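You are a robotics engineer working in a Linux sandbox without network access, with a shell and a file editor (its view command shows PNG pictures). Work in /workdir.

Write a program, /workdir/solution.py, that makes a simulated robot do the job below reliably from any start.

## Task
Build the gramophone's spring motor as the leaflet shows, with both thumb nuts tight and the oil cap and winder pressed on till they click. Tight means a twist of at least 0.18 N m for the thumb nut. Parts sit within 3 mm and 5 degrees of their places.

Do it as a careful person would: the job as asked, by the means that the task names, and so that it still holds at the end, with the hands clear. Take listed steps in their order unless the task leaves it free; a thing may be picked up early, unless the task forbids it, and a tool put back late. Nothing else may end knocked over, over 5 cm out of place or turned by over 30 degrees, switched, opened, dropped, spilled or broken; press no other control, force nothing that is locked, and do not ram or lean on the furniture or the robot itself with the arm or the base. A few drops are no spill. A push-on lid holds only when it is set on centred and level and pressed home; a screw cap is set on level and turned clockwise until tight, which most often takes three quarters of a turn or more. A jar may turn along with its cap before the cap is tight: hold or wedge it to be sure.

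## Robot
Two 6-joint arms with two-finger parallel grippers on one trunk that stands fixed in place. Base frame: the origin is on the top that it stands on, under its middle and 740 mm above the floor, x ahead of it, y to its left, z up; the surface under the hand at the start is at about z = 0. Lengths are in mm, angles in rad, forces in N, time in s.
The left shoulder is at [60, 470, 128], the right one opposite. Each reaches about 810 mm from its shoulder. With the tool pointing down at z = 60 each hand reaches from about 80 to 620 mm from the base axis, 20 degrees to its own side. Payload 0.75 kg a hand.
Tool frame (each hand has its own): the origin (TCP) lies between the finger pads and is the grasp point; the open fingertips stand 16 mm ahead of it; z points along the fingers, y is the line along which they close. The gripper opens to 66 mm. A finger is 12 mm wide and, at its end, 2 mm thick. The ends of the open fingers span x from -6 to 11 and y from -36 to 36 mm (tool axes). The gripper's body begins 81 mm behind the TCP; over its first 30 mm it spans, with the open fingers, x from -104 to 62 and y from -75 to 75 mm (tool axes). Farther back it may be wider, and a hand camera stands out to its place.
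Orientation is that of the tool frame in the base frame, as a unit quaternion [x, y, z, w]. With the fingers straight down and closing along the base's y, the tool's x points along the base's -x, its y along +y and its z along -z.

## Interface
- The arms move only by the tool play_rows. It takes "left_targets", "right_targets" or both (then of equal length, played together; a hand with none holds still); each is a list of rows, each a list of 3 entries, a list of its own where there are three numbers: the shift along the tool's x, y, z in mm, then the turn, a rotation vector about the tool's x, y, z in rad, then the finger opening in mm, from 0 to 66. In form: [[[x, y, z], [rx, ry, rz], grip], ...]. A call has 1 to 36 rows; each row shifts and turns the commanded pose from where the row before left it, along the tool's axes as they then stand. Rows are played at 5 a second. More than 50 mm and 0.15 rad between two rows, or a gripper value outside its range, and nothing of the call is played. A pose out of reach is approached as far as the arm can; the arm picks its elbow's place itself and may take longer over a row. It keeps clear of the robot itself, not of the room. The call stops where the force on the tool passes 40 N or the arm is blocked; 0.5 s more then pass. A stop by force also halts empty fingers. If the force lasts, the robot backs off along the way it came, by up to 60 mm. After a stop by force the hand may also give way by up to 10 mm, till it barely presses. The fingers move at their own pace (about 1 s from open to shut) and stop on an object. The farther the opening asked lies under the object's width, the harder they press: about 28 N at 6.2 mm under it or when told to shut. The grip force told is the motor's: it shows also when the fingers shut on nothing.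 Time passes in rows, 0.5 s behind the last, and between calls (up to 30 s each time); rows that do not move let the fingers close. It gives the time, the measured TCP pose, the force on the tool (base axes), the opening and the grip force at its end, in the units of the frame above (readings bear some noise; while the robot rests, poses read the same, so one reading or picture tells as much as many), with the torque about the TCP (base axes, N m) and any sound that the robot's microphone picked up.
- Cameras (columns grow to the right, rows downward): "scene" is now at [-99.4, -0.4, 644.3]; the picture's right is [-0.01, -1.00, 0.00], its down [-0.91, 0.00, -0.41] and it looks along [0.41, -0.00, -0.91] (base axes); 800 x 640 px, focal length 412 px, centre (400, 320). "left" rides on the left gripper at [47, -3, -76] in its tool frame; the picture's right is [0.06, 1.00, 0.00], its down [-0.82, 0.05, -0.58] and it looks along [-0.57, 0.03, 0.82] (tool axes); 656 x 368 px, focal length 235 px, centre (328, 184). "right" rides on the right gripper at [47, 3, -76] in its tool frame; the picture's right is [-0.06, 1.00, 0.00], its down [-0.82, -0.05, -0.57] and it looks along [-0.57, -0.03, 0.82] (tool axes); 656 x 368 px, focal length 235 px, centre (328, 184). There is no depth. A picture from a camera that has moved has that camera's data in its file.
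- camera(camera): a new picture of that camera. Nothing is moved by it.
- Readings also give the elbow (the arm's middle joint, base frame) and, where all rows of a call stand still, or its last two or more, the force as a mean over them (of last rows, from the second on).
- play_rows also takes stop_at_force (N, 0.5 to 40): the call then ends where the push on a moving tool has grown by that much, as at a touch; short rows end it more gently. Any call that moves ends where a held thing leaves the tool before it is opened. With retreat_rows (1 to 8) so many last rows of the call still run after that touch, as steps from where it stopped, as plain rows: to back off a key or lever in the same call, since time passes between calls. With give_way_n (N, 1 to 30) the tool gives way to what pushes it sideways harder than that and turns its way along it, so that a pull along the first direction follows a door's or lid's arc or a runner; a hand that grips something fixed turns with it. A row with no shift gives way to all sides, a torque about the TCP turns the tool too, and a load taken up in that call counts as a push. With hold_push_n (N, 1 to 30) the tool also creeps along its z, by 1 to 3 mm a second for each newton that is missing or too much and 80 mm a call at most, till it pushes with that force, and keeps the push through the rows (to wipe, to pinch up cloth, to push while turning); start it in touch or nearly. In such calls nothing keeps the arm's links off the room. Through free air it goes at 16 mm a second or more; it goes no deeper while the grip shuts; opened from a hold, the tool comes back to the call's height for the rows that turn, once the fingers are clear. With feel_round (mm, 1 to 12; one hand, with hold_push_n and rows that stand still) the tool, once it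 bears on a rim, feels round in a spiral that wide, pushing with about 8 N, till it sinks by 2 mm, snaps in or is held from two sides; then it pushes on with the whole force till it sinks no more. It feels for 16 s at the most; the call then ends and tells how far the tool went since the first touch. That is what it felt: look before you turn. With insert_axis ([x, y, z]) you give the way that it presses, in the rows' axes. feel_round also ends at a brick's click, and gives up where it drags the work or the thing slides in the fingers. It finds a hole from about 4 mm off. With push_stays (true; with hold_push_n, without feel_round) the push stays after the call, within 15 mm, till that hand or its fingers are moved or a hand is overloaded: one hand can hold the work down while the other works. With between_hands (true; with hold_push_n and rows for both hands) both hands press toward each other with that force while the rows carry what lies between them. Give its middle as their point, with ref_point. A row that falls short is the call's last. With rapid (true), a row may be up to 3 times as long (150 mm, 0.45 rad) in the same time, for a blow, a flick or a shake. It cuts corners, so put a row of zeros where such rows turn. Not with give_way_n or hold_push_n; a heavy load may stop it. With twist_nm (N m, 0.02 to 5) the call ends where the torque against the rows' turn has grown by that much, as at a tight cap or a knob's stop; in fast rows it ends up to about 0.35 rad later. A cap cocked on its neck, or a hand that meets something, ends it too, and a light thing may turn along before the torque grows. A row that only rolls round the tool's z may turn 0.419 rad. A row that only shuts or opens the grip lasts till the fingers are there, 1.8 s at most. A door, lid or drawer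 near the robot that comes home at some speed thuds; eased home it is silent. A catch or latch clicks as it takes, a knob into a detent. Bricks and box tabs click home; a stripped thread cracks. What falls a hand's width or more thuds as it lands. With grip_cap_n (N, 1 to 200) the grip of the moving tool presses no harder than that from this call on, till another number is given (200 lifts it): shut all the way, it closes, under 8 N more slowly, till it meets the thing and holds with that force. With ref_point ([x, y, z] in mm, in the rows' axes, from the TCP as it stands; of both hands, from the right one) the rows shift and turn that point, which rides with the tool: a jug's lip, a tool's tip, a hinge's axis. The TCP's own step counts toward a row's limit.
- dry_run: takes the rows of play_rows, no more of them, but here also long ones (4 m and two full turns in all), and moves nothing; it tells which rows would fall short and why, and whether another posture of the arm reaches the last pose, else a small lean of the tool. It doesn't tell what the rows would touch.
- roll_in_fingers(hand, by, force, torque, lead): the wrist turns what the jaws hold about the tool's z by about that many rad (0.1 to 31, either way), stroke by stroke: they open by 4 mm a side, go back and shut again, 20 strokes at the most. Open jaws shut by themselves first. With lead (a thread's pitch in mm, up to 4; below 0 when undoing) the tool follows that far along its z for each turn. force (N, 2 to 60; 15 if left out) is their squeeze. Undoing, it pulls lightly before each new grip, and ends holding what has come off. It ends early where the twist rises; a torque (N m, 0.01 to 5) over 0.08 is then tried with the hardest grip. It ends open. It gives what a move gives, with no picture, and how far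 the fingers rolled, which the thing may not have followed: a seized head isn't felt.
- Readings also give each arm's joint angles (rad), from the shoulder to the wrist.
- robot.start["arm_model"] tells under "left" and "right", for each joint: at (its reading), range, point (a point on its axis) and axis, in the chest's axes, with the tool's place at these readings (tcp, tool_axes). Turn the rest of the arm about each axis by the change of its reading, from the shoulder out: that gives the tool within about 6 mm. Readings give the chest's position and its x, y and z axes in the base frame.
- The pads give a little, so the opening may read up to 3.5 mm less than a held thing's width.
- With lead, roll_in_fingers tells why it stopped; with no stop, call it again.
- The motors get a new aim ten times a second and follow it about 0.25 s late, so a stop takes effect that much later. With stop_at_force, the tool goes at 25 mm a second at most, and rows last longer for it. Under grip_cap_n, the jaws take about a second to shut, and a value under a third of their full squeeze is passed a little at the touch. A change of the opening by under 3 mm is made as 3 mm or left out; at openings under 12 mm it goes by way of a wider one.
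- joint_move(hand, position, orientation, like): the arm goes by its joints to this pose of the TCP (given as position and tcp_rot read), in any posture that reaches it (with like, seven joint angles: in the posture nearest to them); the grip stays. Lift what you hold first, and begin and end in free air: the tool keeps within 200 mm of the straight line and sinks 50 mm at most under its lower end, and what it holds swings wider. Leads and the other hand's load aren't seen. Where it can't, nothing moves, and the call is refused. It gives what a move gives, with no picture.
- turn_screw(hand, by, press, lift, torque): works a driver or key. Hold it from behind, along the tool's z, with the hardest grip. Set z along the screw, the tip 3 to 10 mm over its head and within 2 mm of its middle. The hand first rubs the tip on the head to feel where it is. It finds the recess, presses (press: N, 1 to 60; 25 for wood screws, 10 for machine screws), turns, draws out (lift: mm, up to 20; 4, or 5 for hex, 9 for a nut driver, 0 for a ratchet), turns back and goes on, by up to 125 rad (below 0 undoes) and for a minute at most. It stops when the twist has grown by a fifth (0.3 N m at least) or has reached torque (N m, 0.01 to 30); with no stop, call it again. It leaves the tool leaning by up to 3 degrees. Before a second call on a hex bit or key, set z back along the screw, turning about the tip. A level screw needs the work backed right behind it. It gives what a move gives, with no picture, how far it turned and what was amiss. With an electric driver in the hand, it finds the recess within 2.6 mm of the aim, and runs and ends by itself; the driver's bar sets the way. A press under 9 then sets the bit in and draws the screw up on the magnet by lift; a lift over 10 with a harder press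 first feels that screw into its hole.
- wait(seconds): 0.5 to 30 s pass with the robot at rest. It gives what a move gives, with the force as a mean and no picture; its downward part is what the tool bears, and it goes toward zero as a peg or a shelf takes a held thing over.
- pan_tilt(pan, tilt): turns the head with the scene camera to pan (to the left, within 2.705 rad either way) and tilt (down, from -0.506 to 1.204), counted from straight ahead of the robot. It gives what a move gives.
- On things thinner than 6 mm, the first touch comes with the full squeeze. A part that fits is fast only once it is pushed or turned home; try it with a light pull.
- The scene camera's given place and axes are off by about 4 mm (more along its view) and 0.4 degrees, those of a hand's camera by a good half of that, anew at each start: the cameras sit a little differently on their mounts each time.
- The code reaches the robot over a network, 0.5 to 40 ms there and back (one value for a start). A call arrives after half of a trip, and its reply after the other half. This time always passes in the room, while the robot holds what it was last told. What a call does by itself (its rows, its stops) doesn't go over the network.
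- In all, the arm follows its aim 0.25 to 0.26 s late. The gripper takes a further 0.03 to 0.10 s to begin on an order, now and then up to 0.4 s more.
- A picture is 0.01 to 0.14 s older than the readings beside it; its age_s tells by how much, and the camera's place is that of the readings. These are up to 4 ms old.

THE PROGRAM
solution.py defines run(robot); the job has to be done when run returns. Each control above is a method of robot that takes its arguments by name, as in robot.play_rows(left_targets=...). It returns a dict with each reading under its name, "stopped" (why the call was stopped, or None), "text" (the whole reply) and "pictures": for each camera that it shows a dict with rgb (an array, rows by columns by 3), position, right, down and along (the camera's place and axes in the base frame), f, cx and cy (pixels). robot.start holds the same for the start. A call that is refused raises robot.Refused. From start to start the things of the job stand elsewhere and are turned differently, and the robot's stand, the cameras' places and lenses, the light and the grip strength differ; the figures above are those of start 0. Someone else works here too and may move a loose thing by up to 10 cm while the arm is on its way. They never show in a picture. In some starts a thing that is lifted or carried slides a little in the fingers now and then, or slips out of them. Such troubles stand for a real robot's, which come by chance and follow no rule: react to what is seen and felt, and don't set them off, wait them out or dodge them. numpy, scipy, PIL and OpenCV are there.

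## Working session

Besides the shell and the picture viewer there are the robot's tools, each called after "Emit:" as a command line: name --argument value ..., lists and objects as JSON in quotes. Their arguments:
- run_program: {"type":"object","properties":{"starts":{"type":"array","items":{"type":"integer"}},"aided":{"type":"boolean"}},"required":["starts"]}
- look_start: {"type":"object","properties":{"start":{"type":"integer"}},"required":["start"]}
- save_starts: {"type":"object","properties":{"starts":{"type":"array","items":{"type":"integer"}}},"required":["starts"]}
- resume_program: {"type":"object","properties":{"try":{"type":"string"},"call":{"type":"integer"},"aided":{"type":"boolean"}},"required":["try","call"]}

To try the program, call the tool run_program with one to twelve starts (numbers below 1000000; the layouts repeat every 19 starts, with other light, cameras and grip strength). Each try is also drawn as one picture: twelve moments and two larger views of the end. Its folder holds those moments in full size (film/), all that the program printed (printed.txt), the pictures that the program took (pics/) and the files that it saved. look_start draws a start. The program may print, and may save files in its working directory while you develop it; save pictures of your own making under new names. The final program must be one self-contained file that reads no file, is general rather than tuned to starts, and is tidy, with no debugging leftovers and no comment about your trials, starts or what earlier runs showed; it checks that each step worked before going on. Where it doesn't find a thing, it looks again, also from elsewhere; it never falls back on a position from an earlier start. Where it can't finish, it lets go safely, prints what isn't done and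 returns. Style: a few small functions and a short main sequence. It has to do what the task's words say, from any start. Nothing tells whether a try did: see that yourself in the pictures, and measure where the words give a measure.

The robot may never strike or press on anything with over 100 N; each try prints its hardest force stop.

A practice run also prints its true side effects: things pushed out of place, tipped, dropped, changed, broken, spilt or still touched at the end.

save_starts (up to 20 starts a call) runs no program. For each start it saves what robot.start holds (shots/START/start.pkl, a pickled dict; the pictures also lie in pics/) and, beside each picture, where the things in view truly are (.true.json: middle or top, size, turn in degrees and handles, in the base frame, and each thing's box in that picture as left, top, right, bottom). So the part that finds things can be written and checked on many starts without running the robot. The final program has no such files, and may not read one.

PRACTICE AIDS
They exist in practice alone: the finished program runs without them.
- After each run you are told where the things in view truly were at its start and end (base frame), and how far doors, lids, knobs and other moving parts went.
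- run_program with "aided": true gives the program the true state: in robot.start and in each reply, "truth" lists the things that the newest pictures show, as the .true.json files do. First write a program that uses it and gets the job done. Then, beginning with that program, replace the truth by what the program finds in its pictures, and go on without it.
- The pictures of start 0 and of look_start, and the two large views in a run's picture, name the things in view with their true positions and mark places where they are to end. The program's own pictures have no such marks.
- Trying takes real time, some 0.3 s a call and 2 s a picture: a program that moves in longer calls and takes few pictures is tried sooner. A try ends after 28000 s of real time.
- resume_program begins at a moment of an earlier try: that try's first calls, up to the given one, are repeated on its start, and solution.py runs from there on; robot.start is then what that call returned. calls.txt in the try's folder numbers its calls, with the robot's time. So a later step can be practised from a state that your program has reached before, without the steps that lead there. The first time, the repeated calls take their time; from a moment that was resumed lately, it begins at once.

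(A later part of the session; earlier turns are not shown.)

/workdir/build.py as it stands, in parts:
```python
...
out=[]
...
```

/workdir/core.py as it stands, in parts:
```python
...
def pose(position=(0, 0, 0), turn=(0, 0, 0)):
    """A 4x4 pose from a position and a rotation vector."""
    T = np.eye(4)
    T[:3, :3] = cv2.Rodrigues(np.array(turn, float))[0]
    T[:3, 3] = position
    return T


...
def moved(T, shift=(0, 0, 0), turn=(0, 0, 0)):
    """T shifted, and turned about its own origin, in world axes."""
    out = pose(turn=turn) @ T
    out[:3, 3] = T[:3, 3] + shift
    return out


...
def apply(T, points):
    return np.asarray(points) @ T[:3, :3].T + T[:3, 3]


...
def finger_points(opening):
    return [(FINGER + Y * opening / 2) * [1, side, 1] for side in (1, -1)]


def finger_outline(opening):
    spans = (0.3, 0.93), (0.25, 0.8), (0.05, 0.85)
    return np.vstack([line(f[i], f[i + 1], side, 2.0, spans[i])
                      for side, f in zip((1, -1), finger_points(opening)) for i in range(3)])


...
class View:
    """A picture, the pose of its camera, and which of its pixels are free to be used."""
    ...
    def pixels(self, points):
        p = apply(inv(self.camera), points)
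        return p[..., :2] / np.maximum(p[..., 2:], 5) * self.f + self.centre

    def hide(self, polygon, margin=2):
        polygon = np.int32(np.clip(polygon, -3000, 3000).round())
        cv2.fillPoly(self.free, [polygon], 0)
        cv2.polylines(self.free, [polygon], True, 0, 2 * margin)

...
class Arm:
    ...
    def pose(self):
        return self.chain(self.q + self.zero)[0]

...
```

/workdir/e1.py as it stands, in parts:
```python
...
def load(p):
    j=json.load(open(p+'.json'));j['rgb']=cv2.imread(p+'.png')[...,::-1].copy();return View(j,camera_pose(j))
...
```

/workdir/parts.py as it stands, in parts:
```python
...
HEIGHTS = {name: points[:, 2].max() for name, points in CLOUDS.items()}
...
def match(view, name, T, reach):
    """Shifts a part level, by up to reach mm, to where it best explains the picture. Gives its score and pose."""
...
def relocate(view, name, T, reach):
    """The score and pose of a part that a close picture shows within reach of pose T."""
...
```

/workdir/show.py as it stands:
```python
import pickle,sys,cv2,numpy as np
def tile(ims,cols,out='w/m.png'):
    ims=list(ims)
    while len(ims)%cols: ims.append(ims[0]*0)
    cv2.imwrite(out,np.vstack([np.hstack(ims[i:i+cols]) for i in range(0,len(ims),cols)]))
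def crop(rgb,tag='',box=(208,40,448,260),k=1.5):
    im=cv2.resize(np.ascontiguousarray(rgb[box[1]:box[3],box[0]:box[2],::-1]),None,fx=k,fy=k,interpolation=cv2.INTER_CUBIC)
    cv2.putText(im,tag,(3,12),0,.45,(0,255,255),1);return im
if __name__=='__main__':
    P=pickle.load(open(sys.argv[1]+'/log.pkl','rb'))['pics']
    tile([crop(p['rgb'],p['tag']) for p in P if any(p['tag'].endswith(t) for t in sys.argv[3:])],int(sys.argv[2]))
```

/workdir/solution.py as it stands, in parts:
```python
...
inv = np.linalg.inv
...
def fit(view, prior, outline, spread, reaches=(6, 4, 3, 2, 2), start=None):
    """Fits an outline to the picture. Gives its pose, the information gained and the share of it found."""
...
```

Emit:
run_program --starts '[137,138,139,140,141,142,143,144,145,146,147,148]'

```text
start 137: the program ran to its end; ended at 1208 s after 1002 calls; force stops 0; side effects: none; picture: runs/037_start137/film.png
truly, at the start (base frame, mm): fibre wheel middle [57.0, 289.0, 19.0], turned 77.0 degrees; spring barrel middle [150.0, 250.0, 13.0], turned -134.0 degrees; brass wheel middle [290.0, 173.0, 32.0], turned 109.0 degrees; ratchet middle [100.0, -31.0, 8.0], turned 42.0 degrees; governor middle [51.0, 219.0, 20.0], turned -154.0 degrees; motor bridge middle [195.0, -251.0, 27.0], turned -99.0 degrees; pillar middle [398.0, -46.0, 21.0], turned -158.0 degrees; rubber cushion middle [390.0, 60.0, 5.0], turned 130.0 degrees; pillar middle [98.0, -172.0, 21.0], turned 179.0 degrees; rubber cushion middle [18.0, -191.0, 5.0], turned 11.0 degrees; turntable hub middle [328.0, -53.0, 9.0], turned -63.0 degrees; thumb nut middle [104.0, -234.0, 7.0], turned -142.0 degrees; thumb nut middle [80.0, -114.0, 7.0], turned -27.0 degrees; oil cap middle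 [341.0, 36.0, 9.0], turned -46.0 degrees; winder middle [34.0, -281.0, 9.0], turned -142.0 degrees; leaflet middle [533.0, 39.0, 133.0], turned -91.0 degrees
truly, at the end (base frame, mm): fibre wheel middle [200.0, -23.0, 37.0], turned 78.0 degrees; spring barrel middle [200.0, 45.0, 31.0], turned -148.0 degrees; brass wheel middle [200.0, 9.0, 38.0], turned 65.0 degrees; governor middle [201.0, -56.0, 38.0], turned -158.0 degrees; motor bridge middle [200.0, 1.0, 64.0], turned -90.0 degrees; pillar middle [200.0, -90.0, 39.0], turned -157.0 degrees; pillar middle [200.0, 90.0, 39.0], turned 159.0 degrees; rubber cushion middle [200.0, -90.0, 73.0], turned -10.0 degrees; turntable hub middle [200.0, -23.0, 77.0], turned -32.0 degrees; thumb nut middle [200.0, -90.0, 84.0], turned 160.0 degrees; thumb nut middle [200.0, 90.0, 84.0], turned -138.0 degrees; oil cap middle [200.0, -53.0, 78.0], turned -75.0 degrees; winder middle [200.0, 45.0, 89.0], turned 91.0 degrees; wheel board middle [283.0, 239.0, 13.0], turned -73.0 degrees; bridge rest middle [195.0, -251.0, 11.0], turned -99.0 degrees; mug middle [570.0, -530.0, 48.0], turned -78.0 degrees
Setback with the thumb nut: the thumb nut isn't where it was seen
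Setback with the winder: the winder slid off its post
Setback with the winder: it isn't on its post
The spring motor is built.

start 138: the program ran to its end; ended at 1355 s after 1057 calls; force stops 0; side effects: none; picture: runs/037_start138/film.png
truly, at the start (base frame, mm): fibre wheel middle [49.0, 169.0, 19.0], turned -95.0 degrees; spring barrel middle [228.0, 375.0, 13.0], turned 84.0 degrees; brass wheel middle [359.0, 199.0, 20.0], turned 120.0 degrees; ratchet middle [335.0, -6.0, 8.0], turned -86.0 degrees; governor middle [121.0, 345.0, 20.0], turned -11.0 degrees; motor bridge middle [336.0, -275.0, 27.0], turned -76.0 degrees; pillar middle [380.0, 52.0, 21.0], turned 71.0 degrees; rubber cushion middle [313.0, -124.0, 5.0], turned 21.0 degrees; pillar middle [205.0, -280.0, 21.0], turned -46.0 degrees; rubber cushion middle [224.0, -358.0, 5.0], turned -171.0 degrees; turntable hub middle [180.0, 172.0, 9.0], turned -15.0 degrees; thumb nut middle [297.0, -79.0, 7.0], turned -11.0 degrees; thumb nut middle [3.0, -147.0, 7.0], turned 9.0 degrees; oil cap middle [274.0, 143.0, 9.0], turned -16.0 degrees; winder middle [81.0, -285.0, 9.0], turned 20.0 degrees; leaflet middle [523.0, 44.0, 133.0], turned -94.0 degrees
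truly, at the end (base frame, mm): fibre wheel middle [200.0, -23.0, 37.0], turned -99.0 degrees; spring barrel middle [200.0, 45.0, 31.0], turned 23.0 degrees; brass wheel middle [200.0, 9.0, 38.0], turned 75.0 degrees; governor middle [197.0, -52.0, 38.0], turned 68.0 degrees; motor bridge middle [200.0, 1.0, 64.0], turned -90.0 degrees; pillar middle [200.0, 91.0, 39.0], turned 68.0 degrees; pillar middle [200.0, -90.0, 39.0], turned -3.0 degrees; rubber cushion middle [200.0, -90.0, 73.0], turned -111.0 degrees; turntable hub middle [200.0, -23.0, 77.0], turned -99.0 degrees; thumb nut middle [200.0, 90.0, 84.0], turned -35.0 degrees; thumb nut middle [200.0, -90.0, 84.0], turned -54.0 degrees; oil cap middle [200.0, -53.0, 78.0], turned 58.0 degrees; winder middle [200.0, 45.0, 89.0], turned 90.0 degrees; bridge rest middle [336.0, -275.0, 11.0], turned -76.0 degrees; wheel board middle [280.0, 245.0, 13.0], turned -90.0 degrees; mug middle [570.0, -530.0, 48.0], turned -78.0 degrees
Setback with the ratchet: stopped in row 3 (left hand): the held thing left the tool; the commanded pose is now the measured one
Setback with the brass wheel: stopped in row 3 (left hand): the held thing left the tool; the commanded pose is now the measured one
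Setback with the oil cap: the oil cap slipped out of the fingers
Setback with the oil cap: it isn't on its post
The spring motor is built.

start 139: the program ran to its end; ended at 3330 s after 2867 calls; force stops 0; side effects: none; picture: runs/037_start139/film.png
truly, at the start (base frame, mm): fibre wheel middle [55.0, 123.0, 19.0], turned -164.0 degrees; spring barrel middle [79.0, 316.0, 13.0], turned 143.0 degrees; brass wheel middle [359.0, 337.0, 20.0], turned -47.0 degrees; ratchet middle [53.0, -71.0, 8.0], turned -15.0 degrees; governor middle [42.0, 216.0, 20.0], turned 125.0 degrees; motor bridge middle [283.0, -232.0, 27.0], turned -90.0 degrees; pillar middle [315.0, 29.0, 21.0], turned 84.0 degrees; rubber cushion middle [95.0, -344.0, 5.0], turned 56.0 degrees; pillar middle [107.0, -252.0, 21.0], turned 109.0 degrees; rubber cushion middle [392.0, 140.0, 5.0], turned 66.0 degrees; turntable hub middle [162.0, 339.0, 9.0], turned 34.0 degrees; thumb nut middle [408.0, -224.0, 7.0], turned -110.0 degrees; thumb nut middle [198.0, -240.0, 7.0], turned 56.0 degrees; oil cap middle [125.0, -173.0, 9.0], turned 25.0 degrees; winder middle [297.0, 138.0, 9.0], turned -70.0 degrees; bridge rest middle [283.0, -232.0, 11.0], turned -90.0 degrees
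truly, at the end (base frame, mm): fibre wheel middle [200.0, 27.0, 37.0], turned -179.0 degrees; spring barrel middle [200.0, 95.0, 31.0], turned 143.0 degrees; brass wheel middle [200.0, 59.0, 38.0], turned -107.0 degrees; governor middle [198.0, -5.0, 38.0], turned 122.0 degrees; motor bridge middle [200.0, 49.0, 65.0], turned -90.0 degrees; pillar middle [200.0, 140.0, 39.0], turned 59.0 degrees; rubber cushion middle [201.0, -52.0, 78.0], turned 0.0 degrees; pillar middle [200.0, -40.0, 39.0], turned 114.0 degrees; rubber cushion middle [200.0, 140.0, 74.0], turned 114.0 degrees; turntable hub middle [108.0, 58.0, 9.0], turned 66.0 degrees; thumb nut middle [333.0, 58.0, 7.0], turned -131.0 degrees; thumb nut middle [303.0, -3.0, 7.0], turned 58.0 degrees; oil cap middle [304.0, -60.0, 9.0], turned 0.0 degrees; winder middle [304.0, 134.0, 9.0], turned 35.0 degrees; wheel board middle [296.0, 313.0, 13.0], turned -79.0 degrees; bridge rest middle [282.0, -232.0, 11.0], turned -90.0 degrees
Setback with the rubber cushion: it isn't on its post
Setback with the rubber cushion: it can't be seen or got at
Setback with the rubber cushion: it can't be seen or got at
Setback with the rubber cushion: it can't be seen or got at
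Stopped: rubber cushion on post 6: it can't be seen or got at
Not done: rubber cushion on post 6, thumb nut on post 1, thumb nut on post 6, winder on post 2, turntable hub on post 4, oil cap on post 5

start 140: the program ran to its end; ended at 1211 s after 960 calls; force stops 0; side effects: none; picture: runs/037_start140/film.png
truly, at the start (base frame, mm): fibre wheel middle [60.0, 118.0, 19.0], turned 108.0 degrees; spring barrel middle [370.0, 277.0, 13.0], turned -176.0 degrees; brass wheel middle [331.0, 175.0, 20.0], turned -7.0 degrees; ratchet middle [66.0, 314.0, 8.0], turned -157.0 degrees; governor middle [205.0, 340.0, 20.0], turned -174.0 degrees; motor bridge middle [223.0, -320.0, 27.0], turned -109.0 degrees; pillar middle [364.0, 72.0, 21.0], turned 18.0 degrees; rubber cushion middle [78.0, -344.0, 5.0], turned -135.0 degrees; pillar middle [301.0, -73.0, 21.0], turned -52.0 degrees; rubber cushion middle [462.0, -280.0, 5.0], turned 29.0 degrees; turntable hub middle [98.0, 31.0, 9.0], turned -166.0 degrees; thumb nut middle [-7.0, -263.0, 7.0], turned -160.0 degrees; thumb nut middle [78.0, -24.0, 7.0], turned -172.0 degrees; oil cap middle [167.0, 239.0, 9.0], turned -164.0 degrees; winder middle [351.0, -177.0, 9.0], turned -10.0 degrees; motor bed middle [200.0, 0.0, 48.0], turned -90.0 degrees
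truly, at the end (base frame, mm): fibre wheel middle [200.0, -23.0, 37.0], turned 93.0 degrees; spring barrel middle [200.0, 45.0, 31.0], turned 138.0 degrees; brass wheel middle [200.0, 9.0, 38.0], turned -53.0 degrees; governor middle [198.0, -55.0, 38.0], turned 136.0 degrees; motor bridge middle [200.0, -1.0, 64.0], turned -90.0 degrees; pillar middle [200.0, 90.0, 39.0], turned -22.0 degrees; rubber cushion middle [200.0, -90.0, 73.0], turned 159.0 degrees; pillar middle [200.0, -90.0, 39.0], turned -23.0 degrees; turntable hub middle [200.0, -23.0, 77.0], turned -121.0 degrees; thumb nut middle [200.0, -90.0, 84.0], turned 161.0 degrees; thumb nut middle [200.0, 90.0, 84.0], turned -169.0 degrees; oil cap middle [200.0, -53.0, 78.0], turned 165.0 degrees; winder middle [200.0, 45.0, 89.0], turned 90.0 degrees; bridge rest middle [223.0, -320.0, 11.0], turned -109.0 degrees; wheel board middle [276.0, 263.0, 13.0], turned -88.0 degrees; mug middle [570.0, -530.0, 48.0], turned -78.0 degrees
The spring motor is built.

start 141: the program ran to its end; ended at 1277 s after 997 calls; force stops 0; side effects: none; picture: runs/037_start141/film.png
truly, at the start (base frame, mm): fibre wheel middle [329.0, 70.0, 19.0], turned -62.0 degrees; spring barrel middle [177.0, 212.0, 13.0], turned 92.0 degrees; brass wheel middle [45.0, 204.0, 20.0], turned 115.0 degrees; ratchet middle [67.0, 182.0, 8.0], turned 171.0 degrees; governor middle [345.0, 279.0, 20.0], turned -115.0 degrees; motor bridge middle [269.0, -284.0, 27.0], turned -89.0 degrees; pillar middle [318.0, -60.0, 21.0], turned -74.0 degrees; rubber cushion middle [105.0, -197.0, 5.0], turned 116.0 degrees; pillar middle [359.0, -313.0, 21.0], turned 66.0 degrees; rubber cushion middle [55.0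, 69.0, 5.0], turned -37.0 degrees; turntable hub middle [130.0, 345.0, 9.0], turned -131.0 degrees; thumb nut middle [170.0, -159.0, 7.0], turned 128.0 degrees; thumb nut middle [320.0, -122.0, 7.0], turned 64.0 degrees; oil cap middle [203.0, -239.0, 9.0], turned -3.0 degrees; winder middle [80.0, -58.0, 9.0], turned -92.0 degrees; motor bed middle [200.0, 0.0, 48.0], turned -90.0 degrees
truly, at the end (base frame, mm): fibre wheel middle [200.0, -23.0, 37.0], turned -92.0 degrees; spring barrel middle [200.0, 45.0, 31.0], turned 63.0 degrees; brass wheel middle [200.0, 9.0, 38.0], turned -69.0 degrees; governor middle [201.0, -55.0, 38.0], turned -158.0 degrees; motor bridge middle [201.0, 0.0, 64.0], turned -90.0 degrees; pillar middle [200.0, 90.0, 39.0], turned -113.0 degrees; rubber cushion middle [200.0, -90.0, 73.0], turned 126.0 degrees; pillar middle [200.0, -90.0, 39.0], turned 125.0 degrees; turntable hub middle [200.0, -23.0, 77.0], turned -162.0 degrees; thumb nut middle [200.0, -90.0, 84.0], turned 122.0 degrees; thumb nut middle [200.0, 90.0, 84.0], turned 45.0 degrees; oil cap middle [200.0, -53.0, 78.0], turned 86.0 degrees; winder middle [200.0, 45.0, 89.0], turned 90.0 degrees; bridge rest middle [269.0, -284.0, 11.0], turned -89.0 degrees; wheel board middle [280.0, 245.0, 13.0], turned -90.0 degrees; mug middle [570.0, -530.0, 48.0], turned -78.0 degrees
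The spring motor is built.

start 142: the program ran to its end; ended at 1510 s after 1169 calls; force stops 0; side effects: none; picture: runs/037_start142/film.png
truly, at the start (base frame, mm): fibre wheel middle [62.0, 177.0, 19.0], turned -162.0 degrees; spring barrel middle [175.0, 268.0, 13.0], turned 63.0 degrees; brass wheel middle [329.0, 272.0, 20.0], turned -61.0 degrees; governor middle [90.0, -8.0, 20.0], turned -8.0 degrees; motor bridge middle [333.0, -285.0, 27.0], turned -93.0 degrees; pillar middle [309.0, -142.0, 21.0], turned -81.0 degrees; rubber cushion middle [17.0, -197.0, 5.0], turned 123.0 degrees; pillar middle [259.0, -156.0, 21.0], turned -141.0 degrees; rubber cushion middle [58.0, -299.0, 5.0], turned 82.0 degrees; turntable hub middle [40.0, -78.0, 9.0], turned -93.0 degrees; thumb nut middle [292.0, 58.0, 7.0], turned 78.0 degrees; thumb nut middle [98.0, -181.0, 7.0], turned 109.0 degrees; oil cap middle [165.0, -393.0, 9.0], turned -10.0 degrees; winder middle [149.0, -316.0, 9.0], turned -57.0 degrees; leaflet middle [506.0, 81.0, 133.0], turned -97.0 degrees; bridge rest middle [333.0, -285.0, 11.0], turned -93.0 degrees
truly, at the end (base frame, mm): fibre wheel middle [200.0, -22.0, 37.0], turned -161.0 degrees; spring barrel middle [199.0, 46.0, 31.0], turned 35.0 degrees; brass wheel middle [200.0, 11.0, 38.0], turned -121.0 degrees; governor middle [202.0, -50.0, 38.0], turned -46.0 degrees; motor bridge middle [200.0, 2.0, 64.0], turned -89.0 degrees; pillar middle [199.0, 91.0, 39.0], turned -93.0 degrees; rubber cushion middle [200.0, -89.0, 73.0], turned 113.0 degrees; pillar middle [200.0, -89.0, 39.0], turned -112.0 degrees; turntable hub middle [199.0, -22.0, 77.0], turned -122.0 degrees; thumb nut middle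 [199.0, 91.0, 84.0], turned -18.0 degrees; thumb nut middle [200.0, -89.0, 84.0], turned 101.0 degrees; oil cap middle [200.0, -52.0, 78.0], turned -79.0 degrees; winder middle [199.0, 46.0, 89.0], turned 90.0 degrees; bridge rest middle [334.0, -285.0, 11.0], turned -93.0 degrees; wheel board middle [276.0, 212.0, 13.0], turned -89.0 degrees; mug middle [570.0, -530.0, 48.0], turned -78.0 degrees
Setback with the pillar: the pillar slid off its post
Setback with the pillar: it isn't on its post
The spring motor is built.

start 143: the program ran to its end; ended at 1002 s after 875 calls; force stops 0; side effects: none; picture: runs/037_start143/film.png
truly, at the start (base frame, mm): fibre wheel middle [182.0, 199.0, 19.0], turned 37.0 degrees; spring barrel middle [373.0, 363.0, 13.0], turned -1.0 degrees; brass wheel middle [330.0, 127.0, 20.0], turned -18.0 degrees; ratchet middle [111.0, -78.0, 8.0], turned -34.0 degrees; governor middle [206.0, 268.0, 20.0], turned -176.0 degrees; motor bridge middle [256.0, -269.0, 27.0], turned -94.0 degrees; pillar middle [373.0, -18.0, 21.0], turned -102.0 degrees; rubber cushion middle [324.0, -223.0, 5.0], turned 152.0 degrees; pillar middle [117.0, -274.0, 21.0], turned -149.0 degrees; rubber cushion middle [287.0, -13.0, 5.0], turned 38.0 degrees; turntable hub middle [63.0, 203.0, 9.0], turned -42.0 degrees; thumb nut middle [92.0, -331.0, 7.0], turned 70.0 degrees; thumb nut middle [332.0, 60.0, 7.0], turned 31.0 degrees; oil cap middle [176.0, 357.0, 9.0], turned -87.0 degrees; winder middle [368.0, -94.0, 9.0], turned 80.0 degrees; leaflet middle [519.0, -52.0, 133.0], turned -85.0 degrees
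truly, at the end (base frame, mm): fibre wheel middle [200.0, -23.0, 37.0], turned 9.0 degrees; spring barrel middle [200.0, 45.0, 31.0], turned -76.0 degrees; brass wheel middle [200.0, 9.0, 38.0], turned -64.0 degrees; governor middle [199.0, -56.0, 38.0], turned 158.0 degrees; motor bridge middle [200.0, 1.0, 64.0], turned -90.0 degrees; pillar middle [200.0, 90.0, 39.0], turned -157.0 degrees; rubber cushion middle [200.0, -90.0, 73.0], turned -113.0 degrees; pillar middle [200.0, -91.0, 39.0], turned -134.0 degrees; turntable hub middle [200.0, -23.0, 77.0], turned -42.0 degrees; thumb nut middle [200.0, -90.0, 84.0], turned -27.0 degrees; thumb nut middle [200.0, 90.0, 84.0], turned -20.0 degrees; oil cap middle [200.0, -53.0, 78.0], turned -132.0 degrees; winder middle [200.0, 45.0, 89.0], turned 90.0 degrees; bridge rest middle [256.0, -269.0, 11.0], turned -94.0 degrees; wheel board middle [280.0, 245.0, 13.0], turned -90.0 degrees; mug middle [570.0, -530.0, 48.0], turned -78.0 degrees
The spring motor is built.

start 144: the program ran to its end; ended at 1134 s after 926 calls; force stops 0; side effects: none; picture: runs/037_start144/film.png
truly, at the start (base frame, mm): fibre wheel middle [40.0, 166.0, 19.0], turned 3.0 degrees; spring barrel middle [120.0, 320.0, 13.0], turned 143.0 degrees; brass wheel middle [225.0, 283.0, 20.0], turned 123.0 degrees; ratchet middle [176.0, 173.0, 8.0], turned -135.0 degrees; governor middle [342.0, 298.0, 20.0], turned -20.0 degrees; motor bridge middle [278.0, -251.0, 27.0], turned -70.0 degrees; pillar middle [414.0, -314.0, 21.0], turned 15.0 degrees; rubber cushion middle [290.0, -57.0, 5.0], turned 52.0 degrees; pillar middle [78.0, -209.0, 21.0], turned 6.0 degrees; rubber cushion middle [78.0, -346.0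, 5.0], turned 73.0 degrees; turntable hub middle [110.0, 184.0, 9.0], turned -144.0 degrees; thumb nut middle [174.0, -281.0, 7.0], turned 110.0 degrees; thumb nut middle [-5.0, -167.0, 7.0], turned -175.0 degrees; oil cap middle [105.0, 74.0, 9.0], turned 159.0 degrees; winder middle [170.0, -377.0, 9.0], turned 125.0 degrees; bridge rest middle [278.0, -251.0, 11.0], turned -70.0 degrees
truly, at the end (base frame, mm): fibre wheel middle [200.0, -23.0, 37.0], turned 3.0 degrees; spring barrel middle [200.0, 45.0, 31.0], turned 128.0 degrees; brass wheel middle [200.0, 9.0, 38.0], turned 77.0 degrees; governor middle [203.0, -52.0, 38.0], turned -67.0 degrees; motor bridge middle [200.0, 0.0, 64.0], turned -90.0 degrees; pillar middle [200.0, -90.0, 39.0], turned 70.0 degrees; pillar middle [200.0, 89.0, 39.0], turned -56.0 degrees; rubber cushion middle [200.0, -90.0, 73.0], turned 24.0 degrees; turntable hub middle [200.0, -23.0, 77.0], turned -162.0 degrees; thumb nut middle [200.0, -90.0, 84.0], turned 117.0 degrees; thumb nut middle [200.0, 90.0, 84.0], turned 93.0 degrees; oil cap middle [200.0, -53.0, 78.0], turned 160.0 degrees; winder middle [200.0, 45.0, 89.0], turned 90.0 degrees; bridge rest middle [278.0, -251.0, 11.0], turned -70.0 degrees; wheel board middle [280.0, 245.0, 13.0], turned -90.0 degrees; mug middle [570.0, -530.0, 48.0], turned -78.0 degrees
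The spring motor is built.

start 145: the program ran to its end; ended at 1182 s after 927 calls; force stops 0; side effects: none; picture: runs/037_start145/film.png
truly, at the start (base frame, mm): fibre wheel middle [484.0, 301.0, 19.0], turned 157.0 degrees; spring barrel middle [93.0, 254.0, 13.0], turned -56.0 degrees; brass wheel middle [9.0, 250.0, 20.0], turned -20.0 degrees; ratchet middle [155.0, 329.0, 8.0], turned -138.0 degrees; governor middle [198.0, 428.0, 20.0], turned 38.0 degrees; motor bridge middle [287.0, -231.0, 27.0], turned -92.0 degrees; pillar middle [153.0, -301.0, 21.0], turned 100.0 degrees; rubber cushion middle [422.0, -291.0, 5.0], turned 156.0 degrees; pillar middle [81.0, -5.0, 21.0], turned -23.0 degrees; rubber cushion middle [390.0, 48.0, 5.0], turned 51.0 degrees; turntable hub middle [127.0, -161.0, 9.0], turned -4.0 degrees; thumb nut middle [313.0, 155.0, 7.0], turned 7.0 degrees; thumb nut middle [296.0, -63.0, 7.0], turned 76.0 degrees; oil cap middle [182.0, -140.0, 9.0], turned -54.0 degrees; winder middle [54.0, -247.0, 9.0], turned 123.0 degrees; motor bed middle [200.0, 50.0, 48.0], turned -90.0 degrees
truly, at the end (base frame, mm): fibre wheel middle [200.0, 27.0, 37.0], turned -8.0 degrees; spring barrel middle [200.0, 95.0, 31.0], turned -74.0 degrees; brass wheel middle [200.0, 59.0, 38.0], turned -5.0 degrees; governor middle [201.0, -1.0, 38.0], turned -21.0 degrees; motor bridge middle [200.0, 50.0, 64.0], turned -90.0 degrees; pillar middle [200.0, -40.0, 39.0], turned 130.0 degrees; rubber cushion middle [200.0, -40.0, 73.0], turned -22.0 degrees; pillar middle [200.0, 140.0, 39.0], turned -10.0 degrees; turntable hub middle [200.0, 27.0, 77.0], turned 13.0 degrees; thumb nut middle [200.0, 140.0,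 84.0], turned -62.0 degrees; thumb nut middle [200.0, -40.0, 84.0], turned 54.0 degrees; oil cap middle [200.0, -3.0, 78.0], turned -36.0 degrees; winder middle [200.0, 95.0, 89.0], turned 90.0 degrees; wheel board middle [280.0, 295.0, 13.0], turned -90.0 degrees; bridge rest middle [287.0, -231.0, 11.0], turned -92.0 degrees; mug middle [570.0, -480.0, 48.0], turned -78.0 degrees
Setback with the rubber cushion: the rubber cushion slid off its post
Setback with the rubber cushion: it isn't on its post
The spring motor is built.

start 146: the program ran to its end; ended at 1221 s after 982 calls; force stops 0; side effects: none; picture: runs/037_start146/film.png
truly, at the start (base frame, mm): fibre wheel middle [200.0, 299.0, 19.0], turned 86.0 degrees; spring barrel middle [321.0, -26.0, 13.0], turned -143.0 degrees; brass wheel middle [290.0, -170.0, 15.0], turned -134.0 degrees; ratchet middle [66.0, 64.0, 8.0], turned -62.0 degrees; governor middle [201.0, 155.0, 32.0], turned 12.0 degrees; motor bridge middle [281.0, -365.0, 27.0], turned -79.0 degrees; pillar middle [42.0, -221.0, 21.0], turned 98.0 degrees; rubber cushion middle [301.0, -97.0, 5.0], turned -108.0 degrees; pillar middle [376.0, -286.0, 21.0], turned 108.0 degrees; rubber cushion middle [84.0, -284.0, 5.0], turned 42.0 degrees; turntable hub middle [111.0, -205.0, 9.0], turned -77.0 degrees; thumb nut middle [177.0, -252.0, 7.0], turned -41.0 degrees; thumb nut middle [323.0, -179.0, 7.0], turned -177.0 degrees; oil cap middle [96.0, -42.0, 9.0], turned 175.0 degrees; winder middle [44.0, -86.0, 9.0], turned 96.0 degrees; bridge rest middle [281.0, -365.0, 11.0], turned -79.0 degrees
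truly, at the end (base frame, mm): fibre wheel middle [200.0, -123.0, 37.0], turned 121.0 degrees; spring barrel middle [200.0, -55.0, 31.0], turned -105.0 degrees; brass wheel middle [200.0, -92.0, 38.0], turned 165.0 degrees; governor middle [198.0, -151.0, 38.0], turned 21.0 degrees; motor bridge middle [199.0, -101.0, 64.0], turned -90.0 degrees; pillar middle [200.0, -10.0, 39.0], turned 99.0 degrees; pillar middle [200.0, -190.0, 39.0], turned -157.0 degrees; rubber cushion middle [200.0, -190.0, 73.0], turned 23.0 degrees; turntable hub middle [200.0, -123.0, 77.0], turned -15.0 degrees; thumb nut middle [200.0, -190.0, 84.0], turned -43.0 degrees; thumb nut middle [200.0, -10.0, 84.0], turned -157.0 degrees; oil cap middle [200.0, -153.0, 78.0], turned -30.0 degrees; winder middle [200.0, -55.0, 89.0], turned 90.0 degrees; bridge rest middle [281.0, -365.0, 11.0], turned -79.0 degrees; mug middle [570.0, -630.0, 48.0], turned -78.0 degrees; wheel board middle [199.0, 109.0, 13.0], turned -96.0 degrees
Setback with the spring barrel: stopped in row 3 (right hand): the held thing left the tool; the commanded pose is now the measured one
The spring motor is built.

start 147: the program ran to its end; ended at 1012 s after 880 calls; force stops 0; side effects: none; picture: runs/037_start147/film.png
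truly, at the start (base frame, mm): fibre wheel middle [9.0, 198.0, 19.0], turned -161.0 degrees; spring barrel middle [61.0, 276.0, 13.0], turned -99.0 degrees; brass wheel middle [115.0, 198.0, 20.0], turned -53.0 degrees; ratchet middle [75.0, 130.0, 8.0], turned -21.0 degrees; governor middle [334.0, 334.0, 20.0], turned 83.0 degrees; motor bridge middle [325.0, -280.0, 27.0], turned -93.0 degrees; pillar middle [245.0, -310.0, 21.0], turned 168.0 degrees; rubber cushion middle [362.0, 12.0, 5.0], turned 89.0 degrees; pillar middle [130.0, -334.0, 21.0], turned 19.0 degrees; rubber cushion middle [64.0, -161.0, 5.0], turned 112.0 degrees; turntable hub middle [142.0, -287.0, 9.0], turned 118.0 degrees; thumb nut middle [196.0, -397.0, 7.0], turned 21.0 degrees; thumb nut middle [244.0, -152.0, 7.0], turned -61.0 degrees; oil cap middle [125.0, -192.0, 9.0], turned -135.0 degrees; winder middle [334.0, -51.0, 9.0], turned -48.0 degrees; leaflet middle [525.0, 40.0, 133.0], turned -95.0 degrees
truly, at the end (base frame, mm): fibre wheel middle [200.0, -23.0, 37.0], turned -145.0 degrees; spring barrel middle [200.0, 45.0, 31.0], turned -99.0 degrees; brass wheel middle [200.0, 9.0, 38.0], turned -68.0 degrees; governor middle [199.0, -51.0, 38.0], turned 22.0 degrees; motor bridge middle [200.0, 1.0, 64.0], turned -90.0 degrees; pillar middle [200.0, 90.0, 39.0], turned 145.0 degrees; pillar middle [200.0, -90.0, 39.0], turned 67.0 degrees; rubber cushion middle [200.0, -90.0, 73.0], turned 115.0 degrees; turntable hub middle [200.0, -23.0, 77.0], turned 148.0 degrees; thumb nut middle [200.0, -90.0, 84.0], turned 81.0 degrees; thumb nut middle [200.0, 90.0, 84.0], turned -141.0 degrees; oil cap middle [200.0, -53.0, 78.0], turned -119.0 degrees; winder middle [200.0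, 45.0, 89.0], turned 90.0 degrees; bridge rest middle [325.0, -280.0, 11.0], turned -93.0 degrees; wheel board middle [280.0, 245.0, 13.0], turned -90.0 degrees; mug middle [570.0, -530.0, 48.0], turned -78.0 degrees
Setback with the thumb nut: the thumb nut isn't where it was seen
The spring motor is built.

start 148: the program ran to its end; ended at 1171 s after 962 calls; force stops 0; side effects: none; picture: runs/037_start148/film.png
truly, at the start (base frame, mm): fibre wheel middle [82.0, 141.0, 19.0], turned -162.0 degrees; spring barrel middle [193.0, 183.0, 13.0], turned -133.0 degrees; brass wheel middle [304.0, 329.0, 32.0], turned -154.0 degrees; ratchet middle [287.0, 152.0, 8.0], turned -123.0 degrees; governor middle [66.0, 277.0, 20.0], turned 55.0 degrees; motor bridge middle [295.0, -276.0, 27.0], turned -90.0 degrees; pillar middle [109.0, -343.0, 21.0], turned 92.0 degrees; rubber cushion middle [360.0, -245.0, 5.0], turned 114.0 degrees; pillar middle [20.0, -102.0, 21.0], turned -94.0 degrees; rubber cushion middle [284.0, -127.0, 5.0], turned -23.0 degrees; turntable hub middle [373.0, -46.0, 9.0], turned -51.0 degrees; thumb nut middle [103.0, -97.0, 7.0], turned -60.0 degrees; thumb nut middle [325.0, 12.0, 7.0], turned 76.0 degrees; oil cap middle [19.0, -198.0, 9.0], turned -49.0 degrees; winder middle [326.0, 81.0, 9.0], turned 161.0 degrees; leaflet middle [513.0, 43.0, 133.0], turned -90.0 degrees
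truly, at the end (base frame, mm): fibre wheel middle [200.0, -23.0, 37.0], turned -164.0 degrees; spring barrel middle [200.0, 45.0, 31.0], turned -164.0 degrees; brass wheel middle [200.0, 9.0, 38.0], turned 146.0 degrees; governor middle [197.0, -52.0, 38.0], turned 68.0 degrees; motor bridge middle [199.0, 0.0, 64.0], turned -90.0 degrees; pillar middle [200.0, -90.0, 39.0], turned 113.0 degrees; pillar middle [200.0, 90.0, 39.0], turned -111.0 degrees; turntable hub middle [200.0, -23.0, 77.0], turned -111.0 degrees; thumb nut middle [200.0, -90.0, 84.0], turned -21.0 degrees; thumb nut middle [200.0, 90.0, 84.0], turned 5.0 degrees; oil cap middle [200.0, -53.0, 78.0], turned -64.0 degrees; winder middle [200.0, 45.0, 89.0], turned 89.0 degrees; bridge rest middle [295.0, -276.0, 11.0], turned -90.0 degrees; wheel board middle [322.0, 264.0, 13.0], turned -88.0 degrees; mug middle [570.0, -530.0, 48.0], turned -78.0 degrees
Setback with the pillar: stopped in row 3 (right hand): the held thing left the tool; the commanded pose is now the measured one
The spring motor is built.
```

```bash
cd /workdir; ls runs/037_start139/pics/*.png | xargs -n1 basename | sed 's/.png//;s/_scene/S/;s/_left/L/;s/_right/R/' | sort -n | head -105 | tail -45 | tr '\n' ' '
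```

```text
367L 375L 381S 386R 388R 391R 400R 404R 412R 417S 422R 424R 426R 434R 444R 450R 455S 460L 462L 468L 477L 488L 494L 499S 504R 506R 511R 530S 535R 537R 545R 553R 567R 573R 587S 592R 601L 611R 620L 629R 639L 648R 657L 666R 676L 
```

```bash
cd /workdir && python3 - <<'E'
import cv2,numpy as np,glob
t=[]
for n in (477,488,494,553,567,573):
    f=glob.glob(f'runs/037_start139/pics/{n}_*.png')[0]; im=cv2.imread(f)
    c=cv2.resize(im[60:230,243:413],(400,400),interpolation=cv2.INTER_CUBIC); cv2.putText(c,str(n),(4,16),0,.55,(0,255,255),1); t.append(c)
cv2.imwrite('w/m.png',np.vstack([np.hstack(t[:3]),np.hstack(t[3:])]))
L=[l.split() for l in open('runs/037_start139/calls.txt')]
prev=0;out=[]
for l in L:
    try: i=int(l[0]); tt=float(l[1])
    except: continue
    if 545<=i<=575: out.append(f"{i}:{l[3][:2]}{tt-prev:.1f}")
    prev=tt
print(' '.join(out))
E
```

```text
545:pl0.7 546:ca0.0 547:dr3.0 548:pl3.3 549:jo0.7 550:pl0.7 551:ca0.0 552:dr1.9 553:pl3.3 554:jo0.7 555:pl0.7 556:dr0.1 557:pl3.3 558:jo0.7 559:pl0.7 560:ca0.1 561:dr2.6 562:pl3.5 563:jo0.7 564:pl0.7 565:dr0.1 566:pl3.3 567:jo0.7 568:pl0.7 569:ca0.0 570:dr2.6 571:pl3.3 572:jo0.8 573:pl0.7 574:dr0.0 575:pl3.8
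```

View /workdir/w/m.png

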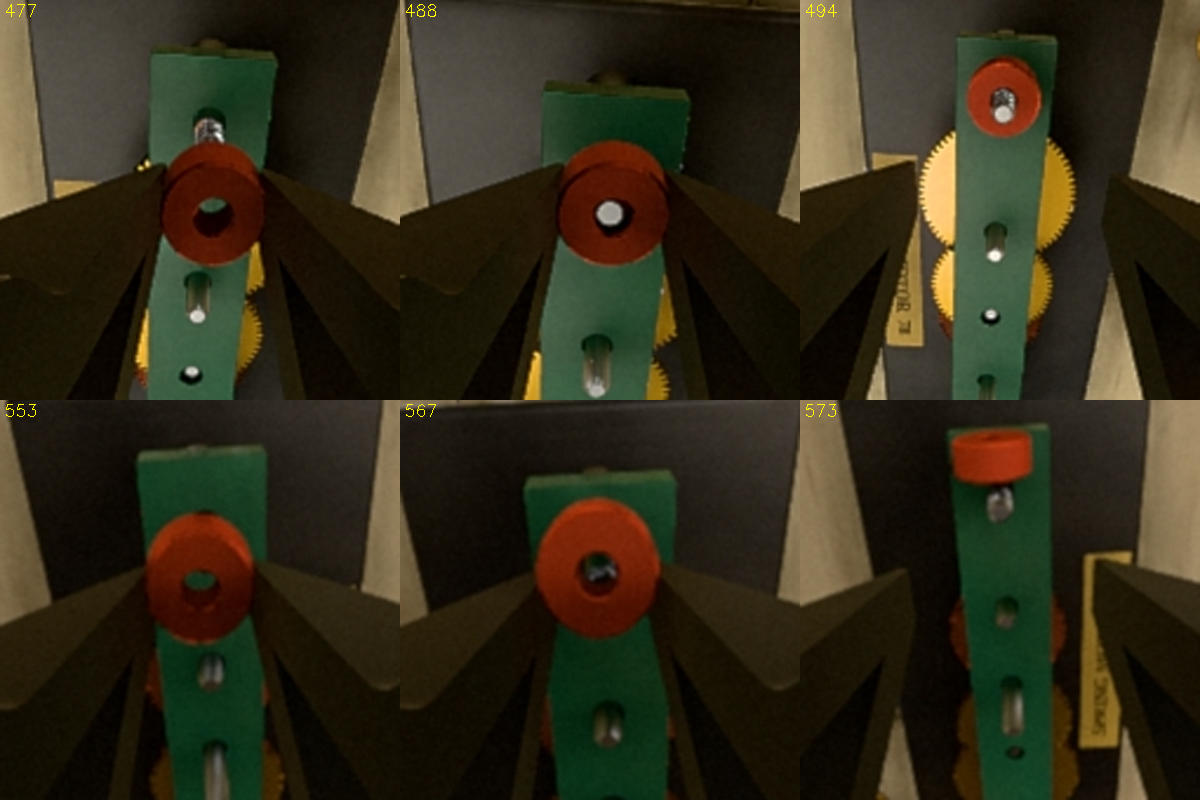

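```bash
cd /workdir && python3 - <<'E'
import glob,re,collections,numpy as np
tops=[90,85,68,95,79,90]
D=collections.defaultdict(list)
for f in sorted(glob.glob('runs/025_*/log.txt')+glob.glob('runs/03[15]_*/log.txt')):
    cur=None;rec=None
    for l in open(f):
        if l.startswith('====='): w=l.split();cur=' '.join(w[1:-2]);top=tops[int(w[-2])]
        m=re.match(r'in hand (\S+) \[(.*?)\]',l)
        if m: v=[float(x) for x in m[2].split()];rec=[float(m[1]),v[0],v[1],None,f[5:-8].replace('_start','/')];D[cur].append(rec)
        m=re.match(r'sunk \[(.*?)\]',l)
        if m and rec and rec[3] is None: rec[3]=float(m[1].split()[2])-top>-4.1
for k,v in D.items():
    a=np.array([r[:3] for r in v]); 
    print(k,len(v),'score',np.percentile(a[:,0],[0,10,50]).round(2),'x',np.percentile(a[:,1],[0,5,25,50,75,95,100]).round(1),'y',np.percentile(a[:,2],[0,50,100]).round(1),'| missed x:',[r[1] for r in v if r[3]], '| big:',[(r[4],r[1]) for r in v if abs(r[1])>3])
E
```

```text
fibre wheel 32 score [0.26 0.33 0.38] x [-2.8 -2.4 -1.8 -0.8 -0.2  0.9  1.9] y [-1.  -0.2  1.3] | missed x: [-2.6, -2.8, -1.9, -2.2, -0.9, -0.9, 0.3] | big: []
spring barrel 32 score [0.45 0.51 0.59] x [-1.9 -1.5 -1.1 -0.8 -0.5  0.2  0.8] y [-0.4  0.   0.5] | missed x: [-1.4, -0.9, -0.3] | big: []
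ratchet 32 score [0.3  0.36 0.46] x [-1.5 -1.3 -0.4 -0.   0.4  1.   1.9] y [-0.5  0.   0.7] | missed x: [0.6, 0.9, -0.1, 0.0] | big: []
brass wheel 33 score [0.4  0.5  0.55] x [-4.3 -3.2 -1.4 -0.9 -0.5  0.6  1.2] y [-0.8 -0.1  0.4] | missed x: [-0.4, -2.0, 1.2, -1.6, -3.0, -4.3, -1.2, -0.6] | big: [('025/51', -3.6), ('031/113', -4.3)]
governor 32 score [0.25 0.42 0.46] x [-2.6 -1.4 -0.6 -0.3  0.1  1.1  1.8] y [-1.4 -0.1  1.3] | missed x: [1.4, 0.2, -0.5, 0.3] | big: []
pillar 64 score [0.29 0.35 0.62] x [-4.  -1.7 -0.7 -0.2  0.3  1.3  2.5] y [-0.4  0.   0.6] | missed x: [1.7, -0.5, 0.1, 0.5, -0.5, -0.9, 2.5, -0.6, -0.5, 0.4, -0.4, -0.1] | big: [('025/59', -4.0), ('035/72', -3.2)]
motor bridge 32 score [0.08 0.33 0.55] x [-1.  -0.9 -0.3  0.   0.2  0.7  0.8] y [-0.4  0.1  0.3] | missed x: [] | big: []
rubber cushion 65 score [0.48 0.5  0.53] x [-2.4 -1.3  0.1  0.5  1.4  2.1  5. ] y [-0.6  0.   0.7] | missed x: [0.4, -0.5, -0.0, 0.5, 1.0, 1.4, -0.3, 0.3] | big: [('031/112', 5.0)]
thumb nut 60 score [0.28 0.5  0.58] x [-1.9 -1.2 -0.4  0.1  0.8  1.3  2.1] y [-0.4  0.   0.6] | missed x: [-0.0, 0.5, 2.1, 0.6, 0.9, -0.5, 1.0, 0.1, 1.4, 1.0, 1.1, 0.0] | big: []
winder 30 score [0.42 0.44 0.47] x [-0.8 -0.8 -0.4  0.   0.3  0.7  2.3] y [-0.6 -0.   0.6] | missed x: [-0.7, 0.3, -0.0, 0.2] | big: []
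turntable hub 30 score [0.37 0.41 0.43] x [-1.4 -0.6 -0.4 -0.   0.7  1.3  1.8] y [-0.3  0.1  0.4] | missed x: [-0.3, -0.1] | big: []
oil cap 30 score [0.14 0.17 0.25] x [-3.3 -1.8 -0.6  0.1  0.8  5.   5.3] y [-0.4  0.2  1.7] | missed x: [-1.4, -3.3] | big: [('025/46', 4.9), ('025/47', 4.2), ('025/56', 5.1), ('025/58', 5.3), ('031/112', -3.3), ('031/115', 3.4), ('035/122', 4.9), ('035/46', 4.0)]
```

```bash
cd /workdir && python3 - <<'E'
import cv2,numpy as np,glob
t=[]
for n in (506,511,535,537,545,553):
    f=glob.glob(f'runs/037_start139/pics/{n}_*.png')[0]; im=cv2.imread(f)
    c=cv2.resize(im[60:230,243:413],(250,250),interpolation=cv2.INTER_CUBIC); cv2.putText(c,str(n),(4,16),0,.55,(0,255,255),1); t.append(c)
cv2.imwrite('w/m.png',np.hstack(t))
E
```

```text
(no output)
```

View /workdir/w/m.png

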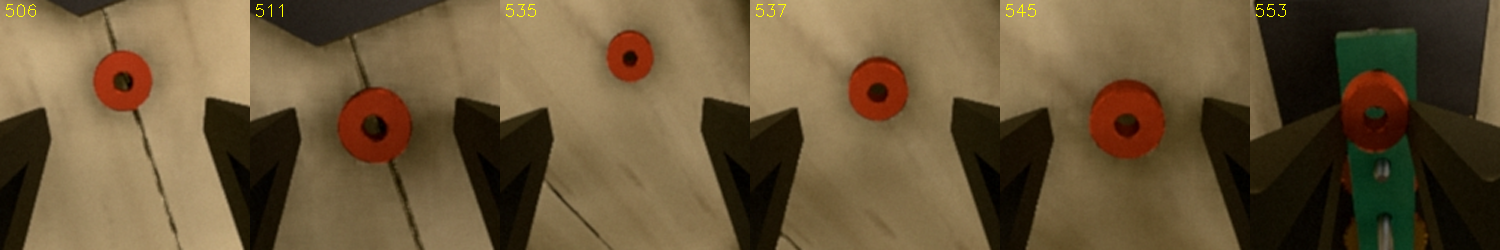

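```bash
cd /workdir && cat e1.py | head -30; cat > f1.py <<'E'
import pickle,glob,sys,json
from job import *
np.set_printoptions(precision=2,suppress=True,linewidth=200)
def scores(view,tool,hold,name="rubber cushion"):
    out=[]
    for tilt in (-0.5,0,0.5):
        c=pose(apply(hold,Z*HEIGHTS[name]/2))
        H=c@pose(turn=Y*tilt)@inv(c)@hold
        s,T=relocate(view,name,tool@H,8)
        out+= [s,(inv(tool)@T-H)[0,3]]
    return np.array(out)
if __name__=='__main__':
  for f in sorted(glob.glob('runs/03[15]_*/log.pkl')):
    P=pickle.load(open(f,'rb'))['pics'];row=[]
    for i,p in enumerate(P):
        if p['held']=='rubber cushion' and (p['tag'].startswith("['sunk") or p['tag'].startswith("['felt")):
            for j in (i-1,i):
                q=P[j]
                v=View(dict(rgb=q['rgb'],f=235.3,cx=328,cy=184),q['camera']);v.free=q['free']
                s=scores(v,q['tool'],P[i]['hold'])
                if j<i: before=s
            row.append(f"{s[0]-s[2]:+.2f}/{s[4]-s[2]:+.2f} dx{s[3]-before[3]:+.1f} (b {before[0]-before[2]:+.2f}/{before[4]-before[2]:+.2f})")
    print(f[9:-8],' | '.join(row))
E
python3 f1.py
```

```text
import json,sys
from job import *
from show import tile
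def load(p):
    j=json.load(open(p+'.json'));j['rgb']=cv2.imread(p+'.png')[...,::-1].copy();return View(j,camera_pose(j))
if __name__=='__main__':
    ims=[]
    for p in sys.argv[1:]:
        v=load(p);top=from_above(v,v.rgb[...,::-1]).astype('u1').copy()
        for x in range(0,760,100): cv2.line(top,(0,int((x+150)/3)),(20,int((x+150)/3)),(0,0,255),1)
        top[TABLE&~(cv2.erode(np.uint8(TABLE),disc(1))>0)]=(255,0,0)
        ims.append(cv2.resize(top[::-1,::-1],None,fx=1.5,fy=1.5))
    tile(ims,2)
start102 -0.15/-0.12 dx-0.2 (b -0.06/-0.10) | -0.11/-0.15 dx-0.2 (b -0.10/-0.15)
start106 -0.09/-0.14 dx+0.1 (b -0.03/-0.05) | -0.11/-0.16 dx-0.3 (b -0.04/-0.08)
start107 -0.10/-0.17 dx+0.0 (b -0.05/-0.07) | -0.13/-0.13 dx-0.5 (b -0.07/-0.07)
start112 -0.09/-0.13 dx-0.1 (b -0.04/-0.03) | -0.05/-0.09 dx-0.0 (b -0.04/-0.11)
start113 -0.10/-0.17 dx+0.0 (b +0.03/-0.04) | -0.11/-0.12 dx-0.1 (b -0.06/-0.13)
start114 -0.09/-0.11 dx-0.1 (b -0.00/-0.04) | -0.14/-0.17 dx-0.5 (b -0.09/-0.10)
start115 -0.12/-0.09 dx+0.1 (b -0.09/-0.06) | -0.13/-0.18 dx-0.3 (b -0.07/-0.12)
start116 -0.06/-0.09 dx+0.2 (b -0.03/+0.00) | -0.08/-0.07 dx+0.1 (b -0.02/+0.01)
start117 -0.08/-0.13 dx-0.2 (b -0.04/-0.05) | -0.14/-0.11 dx-0.0 (b -0.13/-0.14)
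start118 -0.11/-0.16 dx-0.0 (b -0.07/-0.07) | -0.13/-0.10 dx-0.4 (b -0.05/-0.10)
start115 -0.13/-0.13 dx+0.1 (b -0.04/-0.04) | -0.10/-0.16 dx-0.2 (b -0.04/-0.12)
start119 -0.13/-0.13 dx-0.3 (b -0.08/-0.07) | -0.06/-0.16 dx-0.6 (b -0.08/-0.13) | -0.10/-0.10 dx-0.1 (b -0.03/-0.07)
start120 -0.09/-0.14 dx-0.0 (b -0.04/-0.09) | -0.13/-0.16 dx-0.1 (b -0.07/-0.11)
start121 -0.10/-0.12 dx+0.4 (b -0.04/-0.03) | -0.13/-0.14 dx-0.4 (b -0.06/-0.11)
start122 -0.12/-0.18 dx-0.0 (b -0.11/-0.10) | -0.15/-0.17 dx-0.3 (b -0.08/-0.14)
start123 -0.11/-0.10 dx-0.8 (b +0.01/-0.02) | -0.11/-0.17 dx-0.6 (b -0.03/-0.10)
start124 -0.01/-0.12 dx-0.6 (b -0.07/-0.05) | -0.07/-0.14 dx-0.1 (b -0.02/-0.09)
start2 -0.07/-0.13 dx-0.1 (b -0.02/-0.05) | -0.01/-0.11 dx+0.3 (b -0.01/-0.08)
start46 -0.07/-0.11 dx-0.1 (b -0.03/-0.03) | -0.12/-0.15 dx-0.0 (b -0.06/-0.08)
start72 -0.09/-0.09 dx-0.4 (b -0.01/-0.05) | -0.10/-0.15 dx-0.1 (b -0.05/-0.12)
```

```bash
cd /workdir && cat > f2.py <<'E'
from f1 import *
from e1 import load
P=pickle.load(open('runs/035_start120/log.pkl','rb'))['pics']
for side,ns in (('left',(477,488)),('right',(553,567))):
    ref=[p for p in P if p['side']==side and p['held']=='rubber cushion'][0]
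    mount=inv(ref['tool'])@ref['camera']
    for n in ns:
        v=load(f'runs/037_start139/pics/{n}_{side}')
        tool=v.camera@inv(mount)
        T,_,found=fit(v,tool,lambda eye: finger_outline(16.5),[3,3,3,.003,.003,.003],(14,10,6,4,2,2))
        tool=T
        for a,b,c,d in (v.pixels(apply(tool,f)) for f in finger_points(16.5)):
            k=a+(b-a)*.25;e=k+(k-v.centre)*[9,0];v.hide(np.array([d,c,b,k,e,[e[0],d[1]+99]]))
        hold=moved(ref['hold'],X*(3.5-ref['hold'][0,3]))
        print(n,round(found,2),scores(v,tool,hold))
E
python3 f2.py
```

```text
477 0.75 [ 0.44 -1.98  0.57 -1.51  0.44 -1.44]
488 0.78 [ 0.5  -1.28  0.54 -0.75  0.46 -1.69]
553 0.41 [0.51 2.78 0.55 3.08 0.49 2.2 ]
567 0.31 [0.52 2.99 0.57 5.25 0.49 5.64]
```

```bash
cd /workdir && python3 - <<'E'
import glob,re,collections,numpy as np
D=collections.defaultdict(list)
for f in sorted(glob.glob('runs/03[15]_*/log.txt')):
    for l in open(f):
        if l.startswith('====='): w=l.split();cur=' '.join(w[1:-2])
        m=re.match(r'in hand (\S+) \[(.*?)\]',l)
        if m: s1=float(m[1]);v=np.array([float(x) for x in m[2].split()][:2]); r=v*[0.5 if s1>0.4 else 1,1] if cur!='motor bridge' else v*0
        m=re.match(r'on axis .*? (-?[\d.]+) \[(.*?)\]',l)
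        if m: d=np.array([float(x) for x in m[2].split()])-r; D[cur].append((min(s1,float(m[1])),np.hypot(*d),f[9:-8]))
for k,v in D.items():
    g=sorted([(round(x[1],1),x[2][5:]) for x in v if x[0]>0.45])
    print(k,len(v),len(g),[f"{a}({b})" for a,b in g[-5:]])
E
```

```text
fibre wheel 20 0 []
spring barrel 20 18 ['0.3(115)', '0.3(72)', '0.4(117)', '0.6(116)', '1.4(112)']
ratchet 20 3 ['0.1(72)', '0.2(116)', '0.6(120)']
brass wheel 21 18 ['0.4(116)', '0.4(117)', '0.5(122)', '0.7(124)', '2.5(113)']
governor 20 6 ['0.4(119)', '0.6(106)', '1.0(121)', '1.0(122)', '1.2(2)']
pillar 40 21 ['0.2(113)', '0.2(123)', '0.3(118)', '0.6(120)', '0.8(121)']
motor bridge 20 13 ['0.1(119)', '0.1(121)', '0.1(122)', '0.1(2)', '0.1(72)']
rubber cushion 41 41 ['0.5(46)', '0.6(102)', '0.7(119)', '0.7(123)', '0.8(123)']
thumb nut 38 37 ['0.6(112)', '0.6(113)', '0.6(119)', '1.6(72)', '2.1(117)']
winder 19 12 ['0.3(102)', '0.3(114)', '0.3(117)', '0.3(119)', '0.3(122)']
turntable hub 19 2 ['0.1(117)', '0.1(118)']
oil cap 19 0 []
```

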